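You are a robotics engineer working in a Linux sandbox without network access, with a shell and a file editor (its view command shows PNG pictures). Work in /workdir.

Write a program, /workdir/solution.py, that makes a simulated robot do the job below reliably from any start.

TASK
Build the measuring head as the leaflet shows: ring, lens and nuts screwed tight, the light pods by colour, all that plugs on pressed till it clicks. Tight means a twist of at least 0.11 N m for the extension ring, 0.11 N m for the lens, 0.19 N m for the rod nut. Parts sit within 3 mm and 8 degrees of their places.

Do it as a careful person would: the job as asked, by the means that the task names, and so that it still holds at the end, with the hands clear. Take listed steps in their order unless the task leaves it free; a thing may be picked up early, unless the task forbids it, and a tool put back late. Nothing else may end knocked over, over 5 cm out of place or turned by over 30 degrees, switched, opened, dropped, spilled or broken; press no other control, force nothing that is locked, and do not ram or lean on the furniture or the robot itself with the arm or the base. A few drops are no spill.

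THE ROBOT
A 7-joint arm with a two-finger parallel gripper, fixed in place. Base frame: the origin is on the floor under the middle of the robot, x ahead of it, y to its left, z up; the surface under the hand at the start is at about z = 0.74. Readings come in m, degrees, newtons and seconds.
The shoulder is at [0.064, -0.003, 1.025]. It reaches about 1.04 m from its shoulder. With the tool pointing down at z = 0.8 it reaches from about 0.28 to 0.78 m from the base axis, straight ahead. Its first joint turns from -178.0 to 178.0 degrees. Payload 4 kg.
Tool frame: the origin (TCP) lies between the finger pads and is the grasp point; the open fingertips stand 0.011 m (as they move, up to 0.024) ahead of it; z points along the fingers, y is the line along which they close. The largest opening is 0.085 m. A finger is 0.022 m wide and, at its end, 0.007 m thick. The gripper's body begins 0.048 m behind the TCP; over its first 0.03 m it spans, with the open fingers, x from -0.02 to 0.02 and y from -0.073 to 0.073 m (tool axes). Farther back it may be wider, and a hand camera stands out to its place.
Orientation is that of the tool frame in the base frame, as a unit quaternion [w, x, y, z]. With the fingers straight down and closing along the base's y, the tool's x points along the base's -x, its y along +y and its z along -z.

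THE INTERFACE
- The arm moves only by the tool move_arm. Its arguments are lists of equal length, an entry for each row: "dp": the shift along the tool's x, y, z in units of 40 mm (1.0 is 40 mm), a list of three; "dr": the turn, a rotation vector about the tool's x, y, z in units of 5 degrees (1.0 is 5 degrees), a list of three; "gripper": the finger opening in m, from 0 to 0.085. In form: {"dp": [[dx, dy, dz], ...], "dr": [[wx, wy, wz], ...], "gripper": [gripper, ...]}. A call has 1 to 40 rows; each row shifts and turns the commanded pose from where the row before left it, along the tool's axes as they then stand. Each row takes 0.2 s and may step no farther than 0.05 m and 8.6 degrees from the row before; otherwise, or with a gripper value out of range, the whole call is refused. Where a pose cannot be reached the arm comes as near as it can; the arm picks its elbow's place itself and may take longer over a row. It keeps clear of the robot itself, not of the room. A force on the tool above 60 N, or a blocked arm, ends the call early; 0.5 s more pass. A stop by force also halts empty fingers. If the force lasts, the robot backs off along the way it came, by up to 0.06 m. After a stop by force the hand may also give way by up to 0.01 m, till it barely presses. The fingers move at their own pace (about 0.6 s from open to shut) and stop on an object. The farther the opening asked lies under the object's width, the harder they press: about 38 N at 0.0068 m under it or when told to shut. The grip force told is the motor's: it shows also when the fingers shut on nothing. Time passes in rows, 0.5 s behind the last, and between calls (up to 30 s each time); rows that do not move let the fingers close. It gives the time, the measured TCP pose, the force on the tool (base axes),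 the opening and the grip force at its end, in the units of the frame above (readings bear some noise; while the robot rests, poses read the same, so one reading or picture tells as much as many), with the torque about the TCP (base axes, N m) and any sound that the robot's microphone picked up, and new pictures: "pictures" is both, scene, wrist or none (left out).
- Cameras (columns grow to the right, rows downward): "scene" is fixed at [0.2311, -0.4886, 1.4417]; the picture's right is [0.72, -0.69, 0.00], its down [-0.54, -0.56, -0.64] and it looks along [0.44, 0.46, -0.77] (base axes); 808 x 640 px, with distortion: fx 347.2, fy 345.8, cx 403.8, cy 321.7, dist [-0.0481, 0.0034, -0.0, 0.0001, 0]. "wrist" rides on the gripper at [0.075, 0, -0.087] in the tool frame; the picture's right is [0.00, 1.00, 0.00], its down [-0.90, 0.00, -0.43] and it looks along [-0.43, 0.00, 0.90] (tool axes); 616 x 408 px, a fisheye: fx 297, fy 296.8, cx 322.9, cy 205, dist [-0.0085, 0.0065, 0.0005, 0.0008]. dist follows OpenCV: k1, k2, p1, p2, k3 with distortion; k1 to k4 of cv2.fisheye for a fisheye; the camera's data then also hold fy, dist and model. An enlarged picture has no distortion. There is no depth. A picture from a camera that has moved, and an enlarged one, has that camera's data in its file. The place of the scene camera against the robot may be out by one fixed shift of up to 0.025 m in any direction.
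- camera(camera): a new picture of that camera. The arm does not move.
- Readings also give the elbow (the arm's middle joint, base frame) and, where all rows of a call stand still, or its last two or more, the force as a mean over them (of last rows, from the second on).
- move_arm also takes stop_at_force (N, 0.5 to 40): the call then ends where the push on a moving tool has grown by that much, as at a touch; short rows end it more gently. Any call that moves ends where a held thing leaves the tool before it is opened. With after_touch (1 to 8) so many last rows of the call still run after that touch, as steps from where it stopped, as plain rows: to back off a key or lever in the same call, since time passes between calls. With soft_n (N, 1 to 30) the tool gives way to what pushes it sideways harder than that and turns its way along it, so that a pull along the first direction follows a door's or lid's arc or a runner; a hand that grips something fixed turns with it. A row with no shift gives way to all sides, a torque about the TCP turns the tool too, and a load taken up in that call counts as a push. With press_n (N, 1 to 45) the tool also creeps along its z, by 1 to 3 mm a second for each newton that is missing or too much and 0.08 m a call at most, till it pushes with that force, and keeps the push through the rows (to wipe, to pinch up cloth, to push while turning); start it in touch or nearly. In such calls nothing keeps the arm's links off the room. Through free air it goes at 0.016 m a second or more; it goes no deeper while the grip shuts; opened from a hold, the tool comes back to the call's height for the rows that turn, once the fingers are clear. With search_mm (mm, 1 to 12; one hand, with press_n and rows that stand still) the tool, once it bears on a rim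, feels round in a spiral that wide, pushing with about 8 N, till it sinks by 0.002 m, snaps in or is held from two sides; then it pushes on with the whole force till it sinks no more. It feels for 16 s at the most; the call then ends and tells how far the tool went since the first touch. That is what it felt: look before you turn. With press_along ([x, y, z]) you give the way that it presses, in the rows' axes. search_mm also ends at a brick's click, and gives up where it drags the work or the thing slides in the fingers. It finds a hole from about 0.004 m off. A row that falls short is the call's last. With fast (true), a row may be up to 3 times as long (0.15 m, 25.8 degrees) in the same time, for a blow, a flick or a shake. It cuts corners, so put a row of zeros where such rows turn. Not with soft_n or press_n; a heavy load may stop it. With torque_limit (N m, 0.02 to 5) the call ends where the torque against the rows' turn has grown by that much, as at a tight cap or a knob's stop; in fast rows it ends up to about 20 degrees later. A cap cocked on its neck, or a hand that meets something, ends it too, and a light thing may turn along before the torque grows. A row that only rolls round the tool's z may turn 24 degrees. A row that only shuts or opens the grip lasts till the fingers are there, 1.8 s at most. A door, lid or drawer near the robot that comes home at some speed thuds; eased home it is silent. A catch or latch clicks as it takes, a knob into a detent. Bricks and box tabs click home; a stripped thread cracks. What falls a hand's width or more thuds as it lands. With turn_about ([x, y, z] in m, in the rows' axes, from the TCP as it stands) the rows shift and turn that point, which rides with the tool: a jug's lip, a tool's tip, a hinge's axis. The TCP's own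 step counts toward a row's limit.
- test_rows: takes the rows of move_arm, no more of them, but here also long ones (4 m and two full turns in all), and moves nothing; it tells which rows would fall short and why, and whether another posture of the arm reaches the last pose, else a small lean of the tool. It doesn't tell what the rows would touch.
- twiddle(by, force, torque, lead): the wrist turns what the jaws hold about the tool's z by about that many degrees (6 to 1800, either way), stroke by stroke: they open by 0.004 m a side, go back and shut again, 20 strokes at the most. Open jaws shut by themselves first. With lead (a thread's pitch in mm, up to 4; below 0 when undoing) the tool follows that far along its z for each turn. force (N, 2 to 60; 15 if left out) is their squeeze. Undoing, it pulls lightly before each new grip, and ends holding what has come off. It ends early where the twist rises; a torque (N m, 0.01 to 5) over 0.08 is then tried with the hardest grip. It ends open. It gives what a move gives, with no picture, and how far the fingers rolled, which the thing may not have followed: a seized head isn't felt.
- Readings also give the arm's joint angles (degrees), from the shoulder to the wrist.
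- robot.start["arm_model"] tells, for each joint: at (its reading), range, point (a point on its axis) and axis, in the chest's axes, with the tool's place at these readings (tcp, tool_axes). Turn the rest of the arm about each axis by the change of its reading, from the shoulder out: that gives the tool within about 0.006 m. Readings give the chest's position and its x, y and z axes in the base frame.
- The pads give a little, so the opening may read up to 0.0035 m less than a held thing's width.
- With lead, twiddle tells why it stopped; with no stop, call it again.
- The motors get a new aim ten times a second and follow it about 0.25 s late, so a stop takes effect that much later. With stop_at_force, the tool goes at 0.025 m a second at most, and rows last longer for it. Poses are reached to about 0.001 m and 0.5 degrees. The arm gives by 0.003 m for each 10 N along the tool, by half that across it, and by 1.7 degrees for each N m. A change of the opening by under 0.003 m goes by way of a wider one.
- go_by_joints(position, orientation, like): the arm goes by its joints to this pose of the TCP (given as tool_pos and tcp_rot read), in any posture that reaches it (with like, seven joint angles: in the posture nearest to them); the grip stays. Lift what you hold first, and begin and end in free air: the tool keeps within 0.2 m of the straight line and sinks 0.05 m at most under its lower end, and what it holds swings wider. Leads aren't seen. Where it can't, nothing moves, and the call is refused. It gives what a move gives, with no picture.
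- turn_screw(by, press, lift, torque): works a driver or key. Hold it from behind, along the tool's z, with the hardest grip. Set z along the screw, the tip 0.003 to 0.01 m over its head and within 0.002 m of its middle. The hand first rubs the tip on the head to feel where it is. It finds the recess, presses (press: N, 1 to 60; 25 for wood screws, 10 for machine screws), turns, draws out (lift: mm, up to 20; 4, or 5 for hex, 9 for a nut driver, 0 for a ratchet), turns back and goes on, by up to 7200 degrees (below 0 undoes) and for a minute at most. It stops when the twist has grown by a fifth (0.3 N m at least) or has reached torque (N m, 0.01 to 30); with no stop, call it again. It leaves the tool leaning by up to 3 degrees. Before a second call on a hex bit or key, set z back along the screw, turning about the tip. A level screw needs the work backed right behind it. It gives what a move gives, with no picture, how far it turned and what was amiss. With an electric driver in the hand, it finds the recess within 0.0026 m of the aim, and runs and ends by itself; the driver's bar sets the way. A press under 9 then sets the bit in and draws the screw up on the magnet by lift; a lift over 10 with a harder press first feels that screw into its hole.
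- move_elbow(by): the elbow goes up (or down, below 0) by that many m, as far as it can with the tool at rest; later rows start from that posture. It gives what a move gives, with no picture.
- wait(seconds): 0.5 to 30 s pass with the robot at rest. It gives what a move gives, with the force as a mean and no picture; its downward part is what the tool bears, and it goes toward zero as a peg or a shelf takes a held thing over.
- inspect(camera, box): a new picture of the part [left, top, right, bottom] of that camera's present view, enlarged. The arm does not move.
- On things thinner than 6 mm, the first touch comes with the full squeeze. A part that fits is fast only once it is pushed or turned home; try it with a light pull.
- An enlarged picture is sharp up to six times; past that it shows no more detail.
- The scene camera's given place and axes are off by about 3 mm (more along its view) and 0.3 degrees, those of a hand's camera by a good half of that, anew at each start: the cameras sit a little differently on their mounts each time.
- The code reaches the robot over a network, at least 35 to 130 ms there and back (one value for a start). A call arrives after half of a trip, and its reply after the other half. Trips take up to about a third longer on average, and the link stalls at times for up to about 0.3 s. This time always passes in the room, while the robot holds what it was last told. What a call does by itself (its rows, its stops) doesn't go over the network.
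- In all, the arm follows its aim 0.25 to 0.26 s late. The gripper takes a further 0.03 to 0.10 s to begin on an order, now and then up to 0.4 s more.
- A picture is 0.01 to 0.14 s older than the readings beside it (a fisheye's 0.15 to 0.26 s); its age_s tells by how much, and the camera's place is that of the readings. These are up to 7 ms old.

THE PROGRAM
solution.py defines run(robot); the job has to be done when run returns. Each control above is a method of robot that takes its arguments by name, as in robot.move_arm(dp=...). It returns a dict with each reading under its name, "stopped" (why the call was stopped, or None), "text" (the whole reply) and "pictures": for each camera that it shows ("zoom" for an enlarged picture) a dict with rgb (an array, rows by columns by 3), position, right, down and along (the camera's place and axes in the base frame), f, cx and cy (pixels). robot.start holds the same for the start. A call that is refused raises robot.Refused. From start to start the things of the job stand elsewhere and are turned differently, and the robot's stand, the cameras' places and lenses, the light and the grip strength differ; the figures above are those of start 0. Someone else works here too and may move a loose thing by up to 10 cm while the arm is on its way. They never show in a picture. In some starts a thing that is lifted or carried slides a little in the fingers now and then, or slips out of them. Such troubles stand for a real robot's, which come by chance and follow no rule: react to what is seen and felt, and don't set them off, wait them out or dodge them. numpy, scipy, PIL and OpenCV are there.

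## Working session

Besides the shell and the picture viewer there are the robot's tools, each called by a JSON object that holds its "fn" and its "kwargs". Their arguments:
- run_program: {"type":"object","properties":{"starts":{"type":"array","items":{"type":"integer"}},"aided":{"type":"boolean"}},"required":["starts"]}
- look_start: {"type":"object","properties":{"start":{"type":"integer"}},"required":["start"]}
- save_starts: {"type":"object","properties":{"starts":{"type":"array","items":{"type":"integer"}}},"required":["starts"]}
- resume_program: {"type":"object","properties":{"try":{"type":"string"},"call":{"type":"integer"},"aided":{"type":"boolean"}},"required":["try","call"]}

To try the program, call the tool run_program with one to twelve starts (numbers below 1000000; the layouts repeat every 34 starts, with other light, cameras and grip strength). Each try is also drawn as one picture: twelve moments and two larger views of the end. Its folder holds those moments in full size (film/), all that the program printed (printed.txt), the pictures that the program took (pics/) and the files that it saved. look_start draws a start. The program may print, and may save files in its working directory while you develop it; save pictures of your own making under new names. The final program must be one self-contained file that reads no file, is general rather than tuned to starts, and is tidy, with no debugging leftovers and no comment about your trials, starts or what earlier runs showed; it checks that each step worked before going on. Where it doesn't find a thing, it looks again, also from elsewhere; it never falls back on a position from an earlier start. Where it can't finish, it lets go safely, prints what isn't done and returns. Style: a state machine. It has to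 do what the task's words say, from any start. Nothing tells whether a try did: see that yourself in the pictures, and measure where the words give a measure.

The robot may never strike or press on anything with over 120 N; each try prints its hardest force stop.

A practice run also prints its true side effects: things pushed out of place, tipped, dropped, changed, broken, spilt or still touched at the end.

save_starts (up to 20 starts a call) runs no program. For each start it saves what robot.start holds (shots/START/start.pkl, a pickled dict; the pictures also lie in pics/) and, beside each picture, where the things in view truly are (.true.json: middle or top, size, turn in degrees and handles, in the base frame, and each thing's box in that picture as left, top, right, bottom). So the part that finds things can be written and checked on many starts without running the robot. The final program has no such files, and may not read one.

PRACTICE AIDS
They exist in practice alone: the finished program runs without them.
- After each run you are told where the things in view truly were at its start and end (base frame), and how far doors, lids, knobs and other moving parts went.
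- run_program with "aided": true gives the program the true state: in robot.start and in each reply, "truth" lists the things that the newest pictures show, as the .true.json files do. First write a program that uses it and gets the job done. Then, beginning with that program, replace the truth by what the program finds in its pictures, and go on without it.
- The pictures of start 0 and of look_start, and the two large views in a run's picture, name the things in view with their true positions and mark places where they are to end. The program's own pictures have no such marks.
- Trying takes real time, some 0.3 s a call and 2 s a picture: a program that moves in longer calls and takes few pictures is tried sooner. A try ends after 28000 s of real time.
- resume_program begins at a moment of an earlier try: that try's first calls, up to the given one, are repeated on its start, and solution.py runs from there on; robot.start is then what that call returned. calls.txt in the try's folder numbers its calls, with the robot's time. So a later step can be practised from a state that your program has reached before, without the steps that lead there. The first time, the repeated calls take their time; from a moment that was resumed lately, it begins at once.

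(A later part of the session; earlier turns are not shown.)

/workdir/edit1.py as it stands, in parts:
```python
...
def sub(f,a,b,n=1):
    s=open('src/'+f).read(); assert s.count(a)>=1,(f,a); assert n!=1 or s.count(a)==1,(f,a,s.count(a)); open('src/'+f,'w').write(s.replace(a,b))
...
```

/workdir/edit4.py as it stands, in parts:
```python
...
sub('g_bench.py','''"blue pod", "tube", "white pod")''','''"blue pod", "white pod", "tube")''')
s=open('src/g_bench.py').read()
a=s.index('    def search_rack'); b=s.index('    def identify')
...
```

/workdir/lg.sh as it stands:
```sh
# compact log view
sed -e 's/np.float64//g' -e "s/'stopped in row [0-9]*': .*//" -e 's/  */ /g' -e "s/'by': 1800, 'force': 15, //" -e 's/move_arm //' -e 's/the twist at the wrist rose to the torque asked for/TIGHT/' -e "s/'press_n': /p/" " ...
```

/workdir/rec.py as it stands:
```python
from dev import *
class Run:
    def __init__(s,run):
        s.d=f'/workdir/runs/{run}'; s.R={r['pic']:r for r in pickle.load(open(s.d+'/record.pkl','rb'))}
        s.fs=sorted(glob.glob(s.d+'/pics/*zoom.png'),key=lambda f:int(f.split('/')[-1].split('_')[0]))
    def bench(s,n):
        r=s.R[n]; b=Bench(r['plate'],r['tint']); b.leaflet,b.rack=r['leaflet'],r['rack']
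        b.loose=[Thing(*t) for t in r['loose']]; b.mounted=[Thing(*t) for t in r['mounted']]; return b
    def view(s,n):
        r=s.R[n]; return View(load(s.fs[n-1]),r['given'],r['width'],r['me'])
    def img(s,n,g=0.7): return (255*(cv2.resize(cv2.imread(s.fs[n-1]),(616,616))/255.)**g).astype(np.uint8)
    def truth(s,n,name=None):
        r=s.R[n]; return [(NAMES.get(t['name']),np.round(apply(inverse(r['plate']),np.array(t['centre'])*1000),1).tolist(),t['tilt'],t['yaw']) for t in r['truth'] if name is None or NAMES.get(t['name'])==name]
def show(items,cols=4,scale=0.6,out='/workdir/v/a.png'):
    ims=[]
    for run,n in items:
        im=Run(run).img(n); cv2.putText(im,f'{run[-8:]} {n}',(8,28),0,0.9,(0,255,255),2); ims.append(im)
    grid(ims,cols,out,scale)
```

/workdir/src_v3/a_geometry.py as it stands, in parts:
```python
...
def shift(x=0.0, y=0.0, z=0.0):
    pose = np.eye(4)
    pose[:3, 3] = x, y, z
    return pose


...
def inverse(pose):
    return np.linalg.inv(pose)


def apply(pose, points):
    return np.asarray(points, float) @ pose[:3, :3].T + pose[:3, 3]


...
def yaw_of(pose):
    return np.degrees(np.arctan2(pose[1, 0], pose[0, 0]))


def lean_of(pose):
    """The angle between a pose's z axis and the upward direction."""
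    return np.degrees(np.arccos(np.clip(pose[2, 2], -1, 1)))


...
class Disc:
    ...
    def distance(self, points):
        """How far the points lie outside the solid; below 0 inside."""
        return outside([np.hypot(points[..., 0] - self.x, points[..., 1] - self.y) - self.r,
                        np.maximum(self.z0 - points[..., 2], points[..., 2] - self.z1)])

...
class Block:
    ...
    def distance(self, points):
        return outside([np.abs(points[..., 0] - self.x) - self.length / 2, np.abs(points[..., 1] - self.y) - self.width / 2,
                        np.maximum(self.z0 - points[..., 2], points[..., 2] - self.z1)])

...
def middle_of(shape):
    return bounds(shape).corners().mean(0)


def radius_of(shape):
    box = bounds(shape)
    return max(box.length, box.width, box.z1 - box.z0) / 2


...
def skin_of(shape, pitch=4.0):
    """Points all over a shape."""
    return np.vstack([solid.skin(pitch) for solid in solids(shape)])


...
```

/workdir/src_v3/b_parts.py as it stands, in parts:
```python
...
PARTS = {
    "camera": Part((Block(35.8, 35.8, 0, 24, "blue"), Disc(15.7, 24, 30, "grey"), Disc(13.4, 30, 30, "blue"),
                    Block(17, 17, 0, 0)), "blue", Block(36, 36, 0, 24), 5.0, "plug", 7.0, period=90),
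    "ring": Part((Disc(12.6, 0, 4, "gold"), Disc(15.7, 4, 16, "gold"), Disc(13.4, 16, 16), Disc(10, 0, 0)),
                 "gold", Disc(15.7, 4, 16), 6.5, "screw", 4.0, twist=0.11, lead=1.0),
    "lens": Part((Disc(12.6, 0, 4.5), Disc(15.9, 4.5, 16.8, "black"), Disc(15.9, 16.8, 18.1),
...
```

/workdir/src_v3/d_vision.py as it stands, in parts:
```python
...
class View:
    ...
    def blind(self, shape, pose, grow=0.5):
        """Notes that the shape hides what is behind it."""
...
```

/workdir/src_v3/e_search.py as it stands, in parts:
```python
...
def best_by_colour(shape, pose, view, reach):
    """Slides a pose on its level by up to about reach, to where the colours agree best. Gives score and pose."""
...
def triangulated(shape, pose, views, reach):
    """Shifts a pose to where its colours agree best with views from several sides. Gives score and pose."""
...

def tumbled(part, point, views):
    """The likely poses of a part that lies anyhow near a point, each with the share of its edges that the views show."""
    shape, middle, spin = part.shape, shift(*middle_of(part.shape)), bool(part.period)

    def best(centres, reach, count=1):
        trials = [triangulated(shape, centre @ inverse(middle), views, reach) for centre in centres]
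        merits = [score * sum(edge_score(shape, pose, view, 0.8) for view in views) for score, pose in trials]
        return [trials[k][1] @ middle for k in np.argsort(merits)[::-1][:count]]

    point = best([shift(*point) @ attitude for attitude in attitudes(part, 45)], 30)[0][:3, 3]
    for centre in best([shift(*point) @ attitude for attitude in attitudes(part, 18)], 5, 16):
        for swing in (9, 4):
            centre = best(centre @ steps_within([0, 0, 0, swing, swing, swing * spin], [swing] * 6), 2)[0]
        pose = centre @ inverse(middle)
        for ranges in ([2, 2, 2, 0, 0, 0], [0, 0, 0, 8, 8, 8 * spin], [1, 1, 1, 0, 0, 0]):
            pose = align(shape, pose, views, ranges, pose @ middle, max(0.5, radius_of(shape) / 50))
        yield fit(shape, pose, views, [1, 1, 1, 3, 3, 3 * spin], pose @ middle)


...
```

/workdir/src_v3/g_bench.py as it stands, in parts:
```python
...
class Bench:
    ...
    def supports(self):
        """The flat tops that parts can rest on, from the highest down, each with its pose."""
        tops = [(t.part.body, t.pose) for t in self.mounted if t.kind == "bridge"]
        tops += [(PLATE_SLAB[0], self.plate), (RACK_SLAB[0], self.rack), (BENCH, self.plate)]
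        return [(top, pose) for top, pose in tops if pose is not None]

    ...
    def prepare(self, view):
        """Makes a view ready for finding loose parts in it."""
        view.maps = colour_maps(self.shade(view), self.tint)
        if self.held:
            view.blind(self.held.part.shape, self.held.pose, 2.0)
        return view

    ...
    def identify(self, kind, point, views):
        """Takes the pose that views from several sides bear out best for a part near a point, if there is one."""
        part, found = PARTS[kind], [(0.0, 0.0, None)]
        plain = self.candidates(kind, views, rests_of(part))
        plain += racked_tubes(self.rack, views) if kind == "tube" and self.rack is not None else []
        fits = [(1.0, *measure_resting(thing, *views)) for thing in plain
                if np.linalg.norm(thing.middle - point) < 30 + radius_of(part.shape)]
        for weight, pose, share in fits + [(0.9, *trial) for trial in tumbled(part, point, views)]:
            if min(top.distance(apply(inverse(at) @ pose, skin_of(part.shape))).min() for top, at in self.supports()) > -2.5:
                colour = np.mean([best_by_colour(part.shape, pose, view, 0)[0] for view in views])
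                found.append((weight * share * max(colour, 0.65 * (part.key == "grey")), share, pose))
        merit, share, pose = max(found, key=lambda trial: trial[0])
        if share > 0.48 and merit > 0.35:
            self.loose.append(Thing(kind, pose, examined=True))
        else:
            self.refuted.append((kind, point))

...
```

View /workdir/v/a.png

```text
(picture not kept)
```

```bash
cd /workdir; cat src/d_vision.py; sed -n '1,/^def guesses/p' src/e_search.py | grep -n -E "^def |^[A-Z_]+ =" 
```

```text
# ---------------------------------------------------------------- pictures and edge fitting

def camera_pose(picture):
    pose = shift(*np.asarray(picture["position"]) * 1000)
    pose[:3, :3] = Rotation.from_matrix(np.stack([picture[k] for k in ("right", "down", "along")], 1)).as_matrix()
    return pose


class View:
    """An undistorted picture of the hand camera, with the camera's pose and what is known to block its sight."""
    COARSE = 3

    def __init__(self, picture, camera, opening, mount_error):
        self.rgb, self.f = picture["rgb"], picture["f"]
        self.middle = np.array([picture["cx"], picture["cy"]])
        self.given = camera
        self.pose = camera @ nudge(mount_error)
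        self.tool = camera @ inverse(MOUNT)
        self.tone = np.sqrt(self.rgb.astype(np.float32) + 10)
        self.smooth = cv2.GaussianBlur(self.tone, (0, 0), 1.1)
        self.cover = np.full([size // self.COARSE + 1 for size in self.rgb.shape[:2]], np.inf)
        self.blind(hand_shape(opening)[:13], self.tool, 0.3)
        self.known_slopes, self.maps = {}, None

    @property
    def eye(self):
        return self.pose[:3, 3]

    def project(self, points, pose=None):
        pose = self.pose if pose is None else pose
        seen = (points - pose[:3, 3]) @ pose[:3, :3]
        return self.middle + self.f * seen[..., :2] / np.maximum(seen[..., 2:], 1.0)

    def rays(self, pixels):
        flat = (np.asarray(pixels, float) - self.middle) / self.f
        return np.concatenate([flat, np.ones(flat.shape[:-1] + (1,))], -1) @ self.pose[:3, :3].T

    def on_level(self, pixels, z):
        """Where the rays of these pixels meet the level z."""
        rays = self.rays(pixels)
        return self.eye + rays * (z - self.eye[2]) / np.minimum(rays[..., 2:], -1e-3)

    def depth(self, points):
        return (points - self.eye) @ self.pose[:3, 2]

    def inside(self, pixels, margin=3):
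        return ((pixels >= margin) & (pixels <= np.array(self.rgb.shape[1::-1]) - 1 - margin)).all(-1)

    def cast(self, shape, pose, pixels, grow=0.0):
        """For each pixel the depth at which it meets the shape, and the number of the piece met (else -1)."""
        back = inverse(pose)
        eye, ways = apply(back, self.eye), self.rays(pixels) @ back[:3, :3].T
        depth, piece = np.full(ways.shape[:-1], np.inf), np.full(ways.shape[:-1], -1)
        for number, solid in enumerate(shape):
            enter, leave = solid.span(eye, ways, -grow - 0.01 * (number + 1))
            nearer = (enter < leave) & (enter > 0) & (enter < depth)
            depth[nearer], piece[nearer] = enter[nearer], number
        return depth, piece

    def window(self, shape, pose, grow=0.0):
        """The corners of the picture's part that the shape takes up."""
        pixels = self.project(apply(pose, bounds(tuple(shape), grow).corners()))
        return pixels.min(0), pixels.max(0)

    def blind(self, shape, pose, grow=0.5):
        """Notes that the shape hides what is behind it."""
        for solid in solids(shape):
            low, high = (np.clip(corner / self.COARSE + k, 0, self.cover.shape[::-1]).astype(int)
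                         for corner, k in zip(self.window([solid], pose, grow), (0, 2)))
            if (high > low).all():
                pixels = np.stack(np.meshgrid(*map(np.arange, low, high)), -1) * self.COARSE
                part = self.cover[low[1]:high[1], low[0]:high[0]]
                np.minimum(part, self.cast([solid], pose, pixels, grow)[0], out=part)

    def shows(self, points):
        """Which points lie in the picture with nothing known in front of them."""
        pixels = self.project(points)
        return self.inside(pixels) & (self.depth(points) < lookup(self.cover, pixels / self.COARSE))

    def open_to(self, pixels, z, admits):
        """Which pixels look freely at admitted points of the level z."""
        points = self.on_level(pixels, z)
        return admits(points) & (self.depth(points) < lookup(self.cover, pixels / self.COARSE))

    def scale(self, point):
        """Pixels per mm at a point."""
        return self.f / max(20.0, self.depth(point))

    def slopes(self, blur):
        """The products of the colour gradients (uu, uv, vv), scaled so that a step gives about its height."""
        blur = 2 ** (round(2 * np.log2(max(blur, 1.0))) / 2)
        if blur not in self.known_slopes:
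            smooth = cv2.GaussianBlur(self.tone, (0, 0), blur)
            du, dv = (cv2.Sobel(smooth, cv2.CV_32F, k, 1 - k, scale=np.hypot(blur, 1.2) / 3.2) for k in (1, 0))
            self.known_slopes[blur] = np.stack([(du * du).sum(2), (du * dv).sum(2), (dv * dv).sum(2)], 2)
        return self.known_slopes[blur]


def facing_edges(shape, pose, view, count):
    """Points on the edges that face the camera, and their directions, in the shape's frame."""
    eye = apply(inverse(pose), view.eye)
    points, ways = (np.vstack(found) for found in zip(*(s.edges(eye, count) for s in shape)))
    keep = ~hidden(points, eye, shape)
    return points[keep], ways[keep]


def visible_edges(shape, pose, view, count=40):
    """Those of the facing edges that the view shows."""
    points, ways = facing_edges(shape, pose, view, count)
    keep = view.shows(apply(pose, points))
    return points[keep], ways[keep]


def normals(view, points, ways):
    along = view.project(points + 0.1 * ways) - view.project(points)
    return along[..., ::-1] * [1, -1] / (np.linalg.norm(along, axis=-1, keepdims=True) + 1e-9)


def lookup(image, pixels):
    u, v = (np.clip(np.rint(pixels[..., k]), 0, image.shape[1 - k] - 1).astype(int) for k in (0, 1))
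    return image[v, u]


def place(poses, points):
    """The points under each of many poses."""
    return points @ poses[:, :3, :3].transpose(0, 2, 1) + poses[:, None, :3, 3]


def edge_scores(view, slopes, poses, points, ways):
    """For each pose and point, from 0 to 1: how well the picture has an edge along that of the shape."""
    world = place(poses, points)
    across = normals(view, world, ways @ poses[:, :3, :3].transpose(0, 2, 1))
    g = lookup(slopes, view.project(world))
    square = g[..., 0] * across[..., 0] ** 2 + 2 * g[..., 1] * across.prod(-1) + g[..., 2] * across[..., 1] ** 2
    strength = np.sqrt(np.maximum(square, 0))
    straight = square / (g[..., 0] + g[..., 2] + 1e-3)
    return straight ** 2 * strength / (strength + 1.5)


def steps_within(ranges, pitches):
    """A grid of small moves (three shifts, three turns), as poses."""
    axes = [np.linspace(-r, r, 2 * int(np.ceil(r / p)) + 1) if r else [0.0] for r, p in zip(ranges, pitches)]
    grid = np.stack(np.meshgrid(*axes, indexing="ij"), -1).reshape(-1, 6)
    poses = np.tile(np.eye(4), (len(grid), 1, 1))
    poses[:, :3, 3] = grid[:, :3]
    poses[:, :3, :3] = Rotation.from_rotvec(grid[:, 3:], degrees=True).as_matrix()
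    return poses


def align(shape, pose, views, ranges, axes=None, pitch=0.5):
    """The pose within these ranges at which the shape's edges meet those of the pictures best.

    The moves are taken along the axes of the pose `axes` and about its origin."""
    axes = pose if axes is None else axes
    swing = np.degrees(pitch / max(radius_of(shape), 15)) * 1.5
    poses = axes @ steps_within(ranges, [pitch] * 3 + [swing] * 3) @ inverse(axes) @ pose
    total = np.zeros(len(poses))
    for view in views:
        points, ways = visible_edges(shape, pose, view, 20)
        if len(points):
            slopes = view.slopes(0.5 * pitch * view.scale(pose[:3, 3]))
            total += np.concatenate([edge_scores(view, slopes, poses[k:k + 2000], points, ways).sum(1)
                                     for k in range(0, len(poses), 2000)])
    return poses[np.argmax(total)]


def nearest_edges(view, pixels, across, reach):
    """How far along each normal the clearest edge lies, and how much it counts."""
    steps = np.arange(-reach - 1, reach + 1.01, 0.5)
    grid = (pixels[:, None] + steps[:, None] * across[:, None]).astype(np.float32)
    profile = cv2.remap(view.smooth, grid[..., 0], grid[..., 1], cv2.INTER_LINEAR, borderMode=cv2.BORDER_REPLICATE)
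    strength = np.linalg.norm(profile[:, 2:] - profile[:, :-2], axis=2)
    before, here, after = strength[:, :-2], strength[:, 1:-1], strength[:, 2:]
    merit = np.where((here >= before) & (here >= after), here, 0) * np.exp(-(steps[2:-2] / reach) ** 2)
    rows, best = np.arange(len(pixels)), merit.argmax(1)
    a, b, c = before[rows, best], here[rows, best], after[rows, best]
    offset = steps[2:-2][best] + np.clip(0.25 * (a - c) / np.minimum(a - 2 * b + c, -1e-6), -0.5, 0.5)
    return offset, np.where(merit[rows, best] > 0, np.clip((b - 0.08) / 0.5, 0, 1), 0)


def fit(shape, pose, views, spread, axes=None, mount_error=None):
    """Refines a pose by the edges in the views. Gives the pose and the share of the edges that were found.

    spread holds how far each of the six moves (along `axes`) is expected to go. With mount_error, that
    array is refined as well, and the views are corrected by it."""
    axes = pose if axes is None else axes
    held = inverse(axes) @ pose
    spread = np.concatenate([spread, [0] * 6 if mount_error is None else [2, 2, 2, 0.3, 0.3, 0.3]]).astype(float)
    free = np.flatnonzero(spread)
    state = np.concatenate([np.zeros(6), np.zeros(6) if mount_error is None else mount_error])

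    def seen(state, view, points):
        camera = view.pose if mount_error is None else view.given @ nudge(state[6:])
        return view.project(apply(axes @ nudge(state[:6]) @ held, points), camera)

    share = 0.0
    for reach_mm in (0.9, 0.7, 0.5, 0.4, 0.3, 0.3):
        slopes, offsets, weights, widths = [], [], [], []
        for view in views:
            points, ways = visible_edges(shape, pose, view)
            if not len(points):
                continue
            pixels = seen(state, view, points)
            across = normals(view, apply(pose, points), ways @ pose[:3, :3].T)
            reach = max(2.0, round(2 * reach_mm * view.scale(pose[:3, 3])) / 2)
            offset, weight = nearest_edges(view, pixels, across, reach)
            slopes.append(np.stack([((seen(state + 1e-3 * np.eye(12)[k], view, points) - pixels) * across).sum(1) / 1e-3
                                    for k in free], 1))
            offsets.append(offset)
            weights.append(weight)
            widths.append(np.full(len(points), 0.4 * reach))
        if not slopes:
            return pose, 0.0
        slope, offset, weight, width = map(np.concatenate, (slopes, offsets, weights, widths))
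        prior, step = np.diag(spread[free] ** -2.0), np.zeros(len(free))
        for _ in range(6):
            trust = weight / (1 + ((offset - slope @ step) / width) ** 2) / width ** 2 / 10
            step = np.linalg.solve(slope.T @ (slope * trust[:, None]) + prior,
                                   slope.T @ (trust * offset) - prior @ state[free])
        state[free] += step
        pose = axes @ nudge(state[:6]) @ held
        share = float(np.mean((weight > 0.1) & (np.abs(offset - slope @ step) < 1.5 * width)))
        if mount_error is not None:
            mount_error[:] = state[6:]
            for view in views:
                view.pose = view.given @ nudge(mount_error)
    return pose, share
5:COLOURS = ("table", "grey", "black", "red", "gold", "green", "blue", "purple")
6:HUES = {"red": (8, 28), "gold": (68, 30), "green": (132, 32), "blue": (-120, 34), "purple": (-55, 28)}
7:GREY_TINT = np.array([-0.06, -0.095], np.float32)
10:def ramp(value, low, high):
14:def tint_and_light(view):
20:def table_tint(views):
36:def colour_maps(view, table):
62:def sketch(shape, pose, view):
82:def colour_scores(view, drawn, moves):
96:def best_by_colour(shape, pose, view, reach):
113:def edge_score(shape, pose, view, blur=0.3):
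120:def spots(view, colour, size, least, admits):
137:def snap(shape, pose, view, reach, swing):
146:def find_slab(slab_shape, view, admits):
157:def find_plate(views):
168:def find_racks(views, admits):
178:def racked_tubes(rack, views):
190:def find_leaflet(views, plate):
211:def judged(kind, pose, view):
217:def guesses(kind, point, view, rests):
```

```bash
cd /workdir; export OMP_NUM_THREADS=1; cat dev.py | head -20; cat > t12.py <<'EOF'
from rec import *
r=Run('024_start107'); ns=[236,237,238]
b=r.bench(ns[-1]); kind='bridge'; views=[]
for n in ns:
    views.append(b.prepare(r.view(n)))
    for t in b.loose: views[-1].blind(t.part.shape,t.pose)
print([t for t in r.R[238]['truth'] if 'bridge' in t['name']])
part=PARTS[kind]; point=r.R[238]['point']
t0=time.time()
for pose,share in tumbled(part,point,views):
    m=min(top.distance(apply(inverse(at) @ pose, skin_of(part.shape))).min() for top, at in b.supports())
    colour = np.mean([best_by_colour(part.shape, pose, view, 0)[0] for view in views])
    print(apply(inverse(b.plate)@pose,middle_of(part.shape)).round(1),round(lean_of(pose),1),round(yaw_of(pose)),'share %.2f col %.2f sink %.1f'%(share,colour,m),'%.0fs'%(time.time()-t0))
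EOF
timeout 300 python t12.py; sed -n '/^def sketch/,/^def spots/p' src/e_search.py
```

```text
import glob, json, pickle, sys, time
exec(''.join(open(f).read() for f in sorted(glob.glob('/workdir/src/[a-z]_*.py'))))
from geo import load
np.set_printoptions(suppress=True,precision=2,linewidth=170)
def overlay(view,things,gamma=0.7,count=30):
    im=(255*(view.rgb[...,::-1]/255.)**gamma).astype(np.uint8).copy()
    for shape,pose in things:
        P,_=visible_edges(shape,pose,view,count)
        for p in view.project(apply(pose,P)): cv2.circle(im,(int(p[0]*16),int(p[1]*16)),18,(255,0,255),-1,cv2.LINE_AA,4)
    return im
def grid(ims,cols,out,scale=1.0):
    ims=[cv2.resize(i,None,fx=scale,fy=scale,interpolation=cv2.INTER_AREA) for i in ims]; ims+=[ims[0]*0]*(-len(ims)%cols)
    cv2.imwrite(out,np.vstack([np.hstack(ims[k:k+cols]) for k in range(0,len(ims),cols)]))
from lay import things as lay_things
NAMES={'camera':'camera','extension ring':'ring','lens':'lens','filter':'filter','line laser':'laser','light driver':'driver','spacer tube':'tube','rod nut':'nut','light pod':'pod','light bridge':'bridge'}
def view_of(f,opening=85,me=np.zeros(6)):
    p=load(f); return View(p,camera_pose(p),opening,me)
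def views_of(d): return [view_of(f) for f in sorted(glob.glob(d+'/pics/*zoom.png'))]
def truth_of(s):
    return [(NAMES[t['name']],standing(1000*t['centre'][0],1000*t['centre'][1],1000*t['foot_top_z'][0],t['yaw']),t['tilt']) for t in lay_things(s%34)]
[{'name': 'light bridge', 'centre': [0.556, 0.313, 0.755], 'size': [0.192, 0.058, 0.017], 'yaw': -59.0, 'tilt': 14, 'foot_top_z': [0.74, 0.771]}]
[75.4 72.3  1.8] 18.6 -57 share 0.44 col 0.74 sink -20.0 18s
[74.3 74.   7.3] 9.4 -58 share 0.47 col 0.81 sink -16.1 19s
[70.5 77.2 -2.8] 20.6 -58 share 0.34 col 0.72 sink -20.0 21s
[ 77.1  69.9 -15. ] 31.5 -57 share 0.29 col 0.68 sink -20.0 22s
[75.1 75.1 -0.1] 12.8 -60 share 0.38 col 0.74 sink -20.0 24s
[67.4 74.  -5.5] 28.4 -63 share 0.34 col 0.70 sink -20.0 25s
[75.8 74.6  2. ] 12.7 -59 share 0.34 col 0.76 sink -20.0 26s
[ 77.   68.4 -15.4] 30.1 -54 share 0.32 col 0.68 sink -20.0 28s
[ 80.3  72.7 -14. ] 29.2 -58 share 0.33 col 0.64 sink -20.0 30s
[75.4 75.4  2.7] 13.6 -60 share 0.38 col 0.77 sink -20.0 31s
[ 75.9  68.5 -20.9] 27.8 -59 share 0.29 col 0.62 sink -20.0 33s
[75.  74.5 -1.5] 14.0 117 share 0.33 col 0.52 sink -20.0 35s
[77.8 74.7 -2.3] 19.4 120 share 0.31 col 0.52 sink -19.9 36s
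[77.1 75.3 -5.3] 22.5 -62 share 0.35 col 0.69 sink -20.0 38s
[ 67.9  77.1 -13.5] 26.7 -59 share 0.31 col 0.69 sink -20.0 39s
[ 70.   70.3 -19.8] 30.5 -64 share 0.29 col 0.69 sink -20.0 41s
def sketch(shape, pose, view):
    coloured = tuple(solid for solid in shape if solid.colour)
    centre = apply(pose, middle_of(coloured))
    pitch = np.clip(bounds(coloured).length / 22, 1.3, 5.0) * view.scale(centre)
    low, high = view.window(coloured, pose)
    if (high - low).max() > 200 * pitch:
        return None
    pixels = np.stack(np.meshgrid(*(np.arange(a - 3 * pitch, b + 3 * pitch, pitch) for a, b in zip(low, high))), -1)
    depths, piece = view.cast(shape, pose, pixels)
    numbers = np.array([COLOURS.index(solid.colour) + 1 if solid.colour else 0 for solid in shape] + [0], np.uint8)
    colours = numbers[piece]
    beside = np.where(cv2.dilate(colours, np.ones((3, 3))) > 0, cv2.dilate(colours, np.ones((3, 3))),
                      cv2.dilate(colours, np.ones((5, 5))))
    round_it = (piece < 0) & (beside > 1)
    colours = np.where(round_it, beside, colours)
    keep = colours > 0
    depths = np.where(round_it, view.depth(centre), depths)
    return Sketch(pixels[keep], colours[keep].astype(int) - 1, round_it[keep], depths[keep], pitch)


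def colour_scores(view, drawn, moves):
    """For each move of a sketch in the picture, from 0 to 1: how well the colours agree."""
    pixels = drawn.pixels + moves[:, None]
    seen = view.inside(pixels) & (drawn.depths < lookup(view.cover, pixels / view.COARSE))
    u, v = (np.clip(np.rint(pixels[..., k]), 0, view.maps.shape[1 - k] - 1).astype(int) for k in (0, 1))
    agrees = np.abs(drawn.round_it - view.maps[v, u, drawn.colours])
    groups = np.where(drawn.round_it, -1, drawn.colours)
    members = (groups[:, None] == np.unique(groups)).astype(np.float32)
    counts = seen @ members
    shares = ((agrees * seen) @ members + 0.5) / (counts + 1.5)
    weights = np.sqrt(members.sum(0)) * np.where(np.unique(groups) < 0, 1.5, 1.0)
    return np.exp(np.log(shares) @ weights / weights.sum()) * ramp(seen[:, ~drawn.round_it].mean(1), 0.3, 0.7)


def best_by_colour(shape, pose, view, reach):
    """Slides a pose on its level by up to about reach, to where the colours agree best. Gives score and pose."""
    drawn = sketch(shape, pose, view)
    if drawn is None or drawn.round_it.all():
        return 0.0, pose
    centre = apply(pose, middle_of(tuple(solid for solid in shape if solid.colour)))
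    grid = np.stack(np.meshgrid(*[np.arange(-2, 3)] * 2), -1).reshape(-1, 2)
    move, step, score = np.zeros(2), max(reach * view.scale(centre) / 2.5, 0.31 * drawn.pitch), 0.0
    while step > 0.3 * drawn.pitch:
        moves = move + step * grid
        scores = colour_scores(view, drawn, moves)
        move, score, step = moves[scores.argmax()], float(scores.max()), step / 3
        if score < 0.25:
            break
    return score, shift(*view.on_level(view.project(centre) + move, centre[2]) - centre) @ pose


def edge_score(shape, pose, view, blur=0.3):
    points, ways = visible_edges(shape, pose, view, 24)
    if len(points) < 10:
        return 0.0
    return float(edge_scores(view, view.slopes(blur * view.scale(pose[:3, 3])), pose[None], points, ways).mean())


def spots(view, colour, size, least, admits):
```

```bash
cd /workdir; grep -c "held thing left" runs/02[0-4]*/log.txt | grep -v ":0"; echo; sh lg.sh runs/024_start127/log.txt 200 | awk '$1>=360 && $1<=400'; echo; sh lg.sh runs/024_start107/log.txt 200 | awk '$1>=770 && $1<=830';  echo; sh lg.sh runs/024_start131/log.txt 200 | awk '$1>=590 && $1<=640'
```

```text
runs/020_start70/log.txt:2
runs/021_start70/log.txt:4
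runs/023_start110/log.txt:2
runs/024_start107/log.txt:4
runs/024_start127/log.txt:2
runs/024_start131/log.txt:2

 364 c106 GRASP filter mount r698 az75 z766 roll0 tilt0 e1
 368 c108 measure_resting pic44 filter moved [ 0.1 -0.25] share 0.76 TRUE-EST [ 0.2 0.7 -0.5] tilt 0 yaw 55.0
 373 c111 {} off [-277.3 290. -1.2] F [-0.6, -0.4, -0.6] w 30.5 0.0 {'heard': 'thud'}
 374 c112 {} off [-279.8 281. 31.1] F [0.6, -0.5, -0.2] w 0.0 23.7 {'stopped': 'stopped in row 3: the held thing left the tool; the commanded pose is now the measured one', 
 374 c112 STOPPED in carry stopped in row 3: the held thing left the tool; the commanded pose is now the measured one [242. 663.9 878. ] [71.5, 64.2, -13.1, 30.8, 11.8, 86.0, -3.8]
 374 c112 RECOVER e1
 375 c113 SEARCH filter e2
 379 c115 truth pic45 filter [([-404.0, 16.0, 5.0], 0)]
 379 c115 pic45 new [('filter', [-405.0, 16.0, 0.0], 0, 0.72)] gone [] missing []
 379 c115 EXAMINE filter e2
 389 c121 identify pic48 filter lead [-405. 16. 6.] [([-404.0, 15.0, 6.0], 0, 'TRUE-EST [ 0.5 0.5 -0.5] tilt 0 yaw 60.0')]

 770 c326 {p13.482000000000001} off [0.3 0.5 4. ] F [-1.04, -0.88, 12.63] w 30.9 32.2 
 787 c327 {p19.26, 'search_mm': 3} off [-0.3 0.1 4. ] F [-0.41, -0.5, 8.38] w 30.9 30.9 {'the tool went since the first touch': [-0.0007, -0.0004, -0.0001]}
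 789 c328 {p19.26} off [0.2 0.8 3.4] F [-0.8, -2.55, 17.35] w 30.9 31.4 
 793 c332 measure_seated pic104 off [-0.3 -0.26 4.78] share 0.75 TRUE-EST [-0.1 0.3 5.5] tilt 180 yaw 59.0
 793 c332 PUSH e6
 797 c335 {p10.0} off [ 0.5 0. 15. ] F [-1.26, -1.3, 7.23] w 22.1 0.3 
 798 c336 {p25.0} off [ 1.4 0.5 15. ] F [-4.0, -3.39, 22.12] w 22.9 2.7 
 800 c337 {p40.0} off [ 1.7 0.9 14.6] F [-6.94, -5.43, 37.66] w 23.9 5.4 
 802 c339 {} off [ 0.6 0.3 22.3] F [-0.3, -0.6, 0.1] w 22.1 0.1 {'stopped': 'stopped in row 3: the held thing left the tool; the commanded pose is now the measured one', 
 802 c339 STOPPED in check stopped in row 3: the held thing left the tool; the commanded pose is now the measured one [451.1 312.6 868.1] [20.5, 37.4, -27.9, 94.0, 21.4, 50.0, -11.3]
 802 c339 RECOVER e6
 806 c343 measure_seated pic105 off [-0.35 -0.07 3.72] share 0.70 TRUE-EST [-0.1 0.3 5.5] tilt 180 yaw 59.0
 811 c345 GRASP filter lay r494 az40 z852 roll-55 tilt45 e8
 815 c347 measure_resting pic107 filter moved [ 1.08 -0.27] share 0.56 TRUE-EST [-1.4 0.3 1.8] tilt 180 yaw 59.0
 824 c352 measure_held pic108 change [-0.31 0.1 -1.27] turn [-0.01 0.01 -0.01] share 0.80 TRUE-EST [1. 0.2 0.7] tilt 90 yaw 74.0
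 824 c353 SET_DOWN filter roll-87 tilt45 j[20, 54, -42, 96, -10, 57, -62] e8
 830 c355 {p4.0} off [ 0.7 1.8 -0.5] F [0.25, -0.52, 3.05] w 30.8 31.9 

 595 c224 {p16.68, 'search_mm': 3} off [-0.2 1.5 3. ] F [0.32, -1.65, 7.83] w 31.2 27.8 {'the tool went since the first touch': [-0.0003, 0.0011, -0.0019], 'heard': 'pop'}
 596 c225 {p16.68} off [0.5 1.7 2.1] F [-0.58, -3.45, 15.09] w 31.2 28.2 
 600 c229 measure_seated pic76 off [-0.14 -0.71 4.62] share 0.65 TRUE-EST [0. 0.5 5.5] tilt 180 yaw 32.0
 600 c229 PUSH e3
 605 c233 {p10.0} off [ 0.3 1. 13.8] F [-1.1, -0.81, 7.21] w 22.5 0.0 
 606 c234 {p25.0} off [ 1.1 1.2 13.4] F [-3.48, -3.35, 22.51] w 23.2 2.0 
 608 c235 {p40.0} off [ 1.9 1.6 12.9] F [-5.8, -5.46, 37.84] w 24.3 5.0 
 610 c237 {} off [ 0.2 0.3 20.1] F [0.6, 0.5, 0.7] w 22.3 0.1 {'stopped': 'stopped in row 3: the held thing left the tool; the commanded pose is now the measured one', 
 610 c237 STOPPED in check stopped in row 3: the held thing left the tool; the commanded pose is now the measured one [451.7 313.2 867. ] [31.9, 37.8, -10.7, 88.3, 7.9, 56.0, -0.1]
 610 c237 RECOVER e3
 614 c241 measure_seated pic77 off [-0.31 -0.13 4.04] share 0.67 TRUE-EST [0. 0.5 5.5] tilt 180 yaw 32.0
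 619 c243 GRASP filter lay r494 az40 z852 roll-55 tilt45 e5
 623 c245 measure_resting pic79 filter moved [0.85 0.39] share 0.89 TRUE-EST [-0.9 -0.2 1.5] tilt 180 yaw 32.0
 634 c250 measure_held pic80 change [-0.45 -0.07 -1.13] turn [0.01 0.06 0.01] share 0.83 TRUE-EST [-1. 0.6 -0.3] tilt 90 yaw -107.0
 634 c251 FORGET pic81 tube 0.18
 634 c251 SET_DOWN filter roll87 tilt45 j[88, 52, -20, 88, 54, 81, 30] e5
```

```bash
cd /workdir; export OMP_NUM_THREADS=1; cat > edit10.py <<'EOF'
from edit1 import sub
sub('src/e_search.py','''def tumbled(part, point, views):
''','''def raised(shape, pose, supports):
    """A pose lifted out of the flat tops that the shape would be sunk into."""
    for top, at in supports[::-1]:
        skin = apply(inverse(at) @ pose, skin_of(shape, radius_of(shape) / 6))
        pose = shift(z=(top.z1 - skin[top.distance(skin) < 0, 2]).max(initial=0)) @ pose
    return pose


def tumbled(part, point, views, supports):
''')
sub('src/e_search.py','''        trials = [triangulated(shape, centre @ inverse(middle), views, reach) for centre in centres]
''','''        trials = [triangulated(shape, centre @ inverse(middle), views, reach) for centre in centres]
        trials = [(score, raised(shape, pose, supports)) for score, pose in trials]
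''')
sub('src/g_bench.py','tumbled(part, point, views)]','tumbled(part, point, views, self.supports())]')
EOF
cat edit1.py | head -12; python edit10.py; sed -i 's/tumbled(part,point,views)/tumbled(part,point,views,b.supports())/' t12.py; timeout 300 python t12.py
```

```text
import re
def sub(f,a,b,n=1):
    s=open('src/'+f).read(); assert s.count(a)>=1,(f,a); assert n!=1 or s.count(a)==1,(f,a,s.count(a)); open('src/'+f,'w').write(s.replace(a,b))
if __name__=='__main__':
    sub('a_geometry.py','dataclass, field, replace','dataclass, replace')
    sub('b_parts.py','''    shape = Disc(8.85, 0, 14, colour), Disc(6.35, 15.3, 15.3, "grey"), Disc(5.6, 15.3, 15.3, "grey"), Disc(3.5, 0, 0)
    return Part(shape, colour, shape[0], 3.0, "plug", 7.0)''','''    return Part((Disc(8.9, 0, 8, colour), Disc(8.9, 8, 14.2, colour), Disc(6.5, 15.5, 15.5, "grey"),
                 Disc(5.5, 15.5, 15.5, "grey"), Disc(3.5, 0, 0)), colour, Disc(8.85, 0, 14), 3.0, "plug", 7.0)''')
    sub('b_parts.py','''Disc(15.9, 4.5, 30.4, "black"), Disc(12.9, 30.4, 35.4, "black"),
                  Disc(10.5, 37, 37)), "black",''','''Disc(15.9, 4.5, 16.8, "black"), Disc(15.9, 16.8, 18.1),
                  Disc(15.9, 18.1, 30.4, "black"), Disc(12.9, 30.4, 35.4, "black"), Disc(10.5, 37, 37)),
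                 "black",''')
[{'name': 'light bridge', 'centre': [0.556, 0.313, 0.755], 'size': [0.192, 0.058, 0.017], 'yaw': -59.0, 'tilt': 14, 'foot_top_z': [0.74, 0.771]}]Traceback (most recent call last):
  File "/workdir/edit10.py", line 2, in <module>
    sub('src/e_search.py','''def tumbled(part, point, views):
    ~~~^^^^^^^^^^^^^^^^^^^^^^^^^^^^^^^^^^^^^^^^^^^^^^^^^^^^^^
    ''','''def raised(shape, pose, supports):
    ^^^^^^^^^^^^^^^^^^^^^^^^^^^^^^^^^^^^^^^^^
    ...<7 lines>...
    def tumbled(part, point, views, supports):
    ^^^^^^^^^^^^^^^^^^^^^^^^^^^^^^^^^^^^^^^^^^
    ''')
    ^^^^
  File "/workdir/edit1.py", line 3, in sub
    s=open('src/'+f).read(); assert s.count(a)>=1,(f,a); assert n!=1 or s.count(a)==1,(f,a,s.count(a)); open('src/'+f,'w').write(s.replace(a,b))
      ~~~~^^^^^^^^^^
FileNotFoundError: [Errno 2] No such file or directory: 'src/src/e_search.py'
Traceback (most recent call last):
  File "/workdir/t12.py", line 10, in <module>
    for pose,share in tumbled(part,point,views,b.supports()):
                      ~~~~~~~^^^^^^^^^^^^^^^^^^^^^^^^^^^^^^^
TypeError: tumbled() takes 3 positional arguments but 4 were given
```

```bash
cd /workdir; export OMP_NUM_THREADS=1; sed -i "s#'src/#'#" edit10.py; python edit10.py;  timeout 300 python t12.py
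```

```text
[{'name': 'light bridge', 'centre': [0.556, 0.313, 0.755], 'size': [0.192, 0.058, 0.017], 'yaw': -59.0, 'tilt': 14, 'foot_top_z': [0.74, 0.771]}]
[73.6 74.5 14.3] 13.7 -59 share 0.82 col 0.85 sink -0.6 17s
[73.6 74.5 14.2] 13.7 -59 share 0.82 col 0.85 sink -0.6 19s
[73.6 74.6 14.3] 13.9 -59 share 0.82 col 0.85 sink -0.5 20s
[73.3 75.  25.8] 18.6 -59 share 0.41 col 0.83 sink -1.6 22s
[73.4 75.1 25.8] 19.2 -59 share 0.40 col 0.83 sink -1.6 23s
[73.6 74.5 14.3] 13.5 121 share 0.68 col 0.56 sink -0.7 25s
[73.6 75.  16.2] 13.8 -59 share 0.69 col 0.87 sink -1.1 26s
[73.6 74.6 14.5] 13.5 -59 share 0.82 col 0.86 sink -0.4 27s
[73.5 76.2 20.1] 23.8 122 share 0.43 col 0.56 sink -7.0 29s
[73.8 75.4 22.6] 10.0 -59 share 0.48 col 0.86 sink -2.3 30s
[73.6 74.5 14.3] 13.5 121 share 0.68 col 0.56 sink -0.7 31s
[75.7 75.7 33.9] 22.7 -60 share 0.37 col 0.77 sink -4.9 33s
[73.  74.4 33.1] 30.9 -59 share 0.30 col 0.78 sink 1.3 34s
[72.8 76.2 32.1] 26.9 -57 share 0.34 col 0.75 sink -11.8 35s
[77.1 74.  45.9] 41.5 -57 share 0.28 col 0.72 sink -0.5 36s
[73.6 74.5 14.3] 13.4 121 share 0.68 col 0.56 sink -0.7 38s
```

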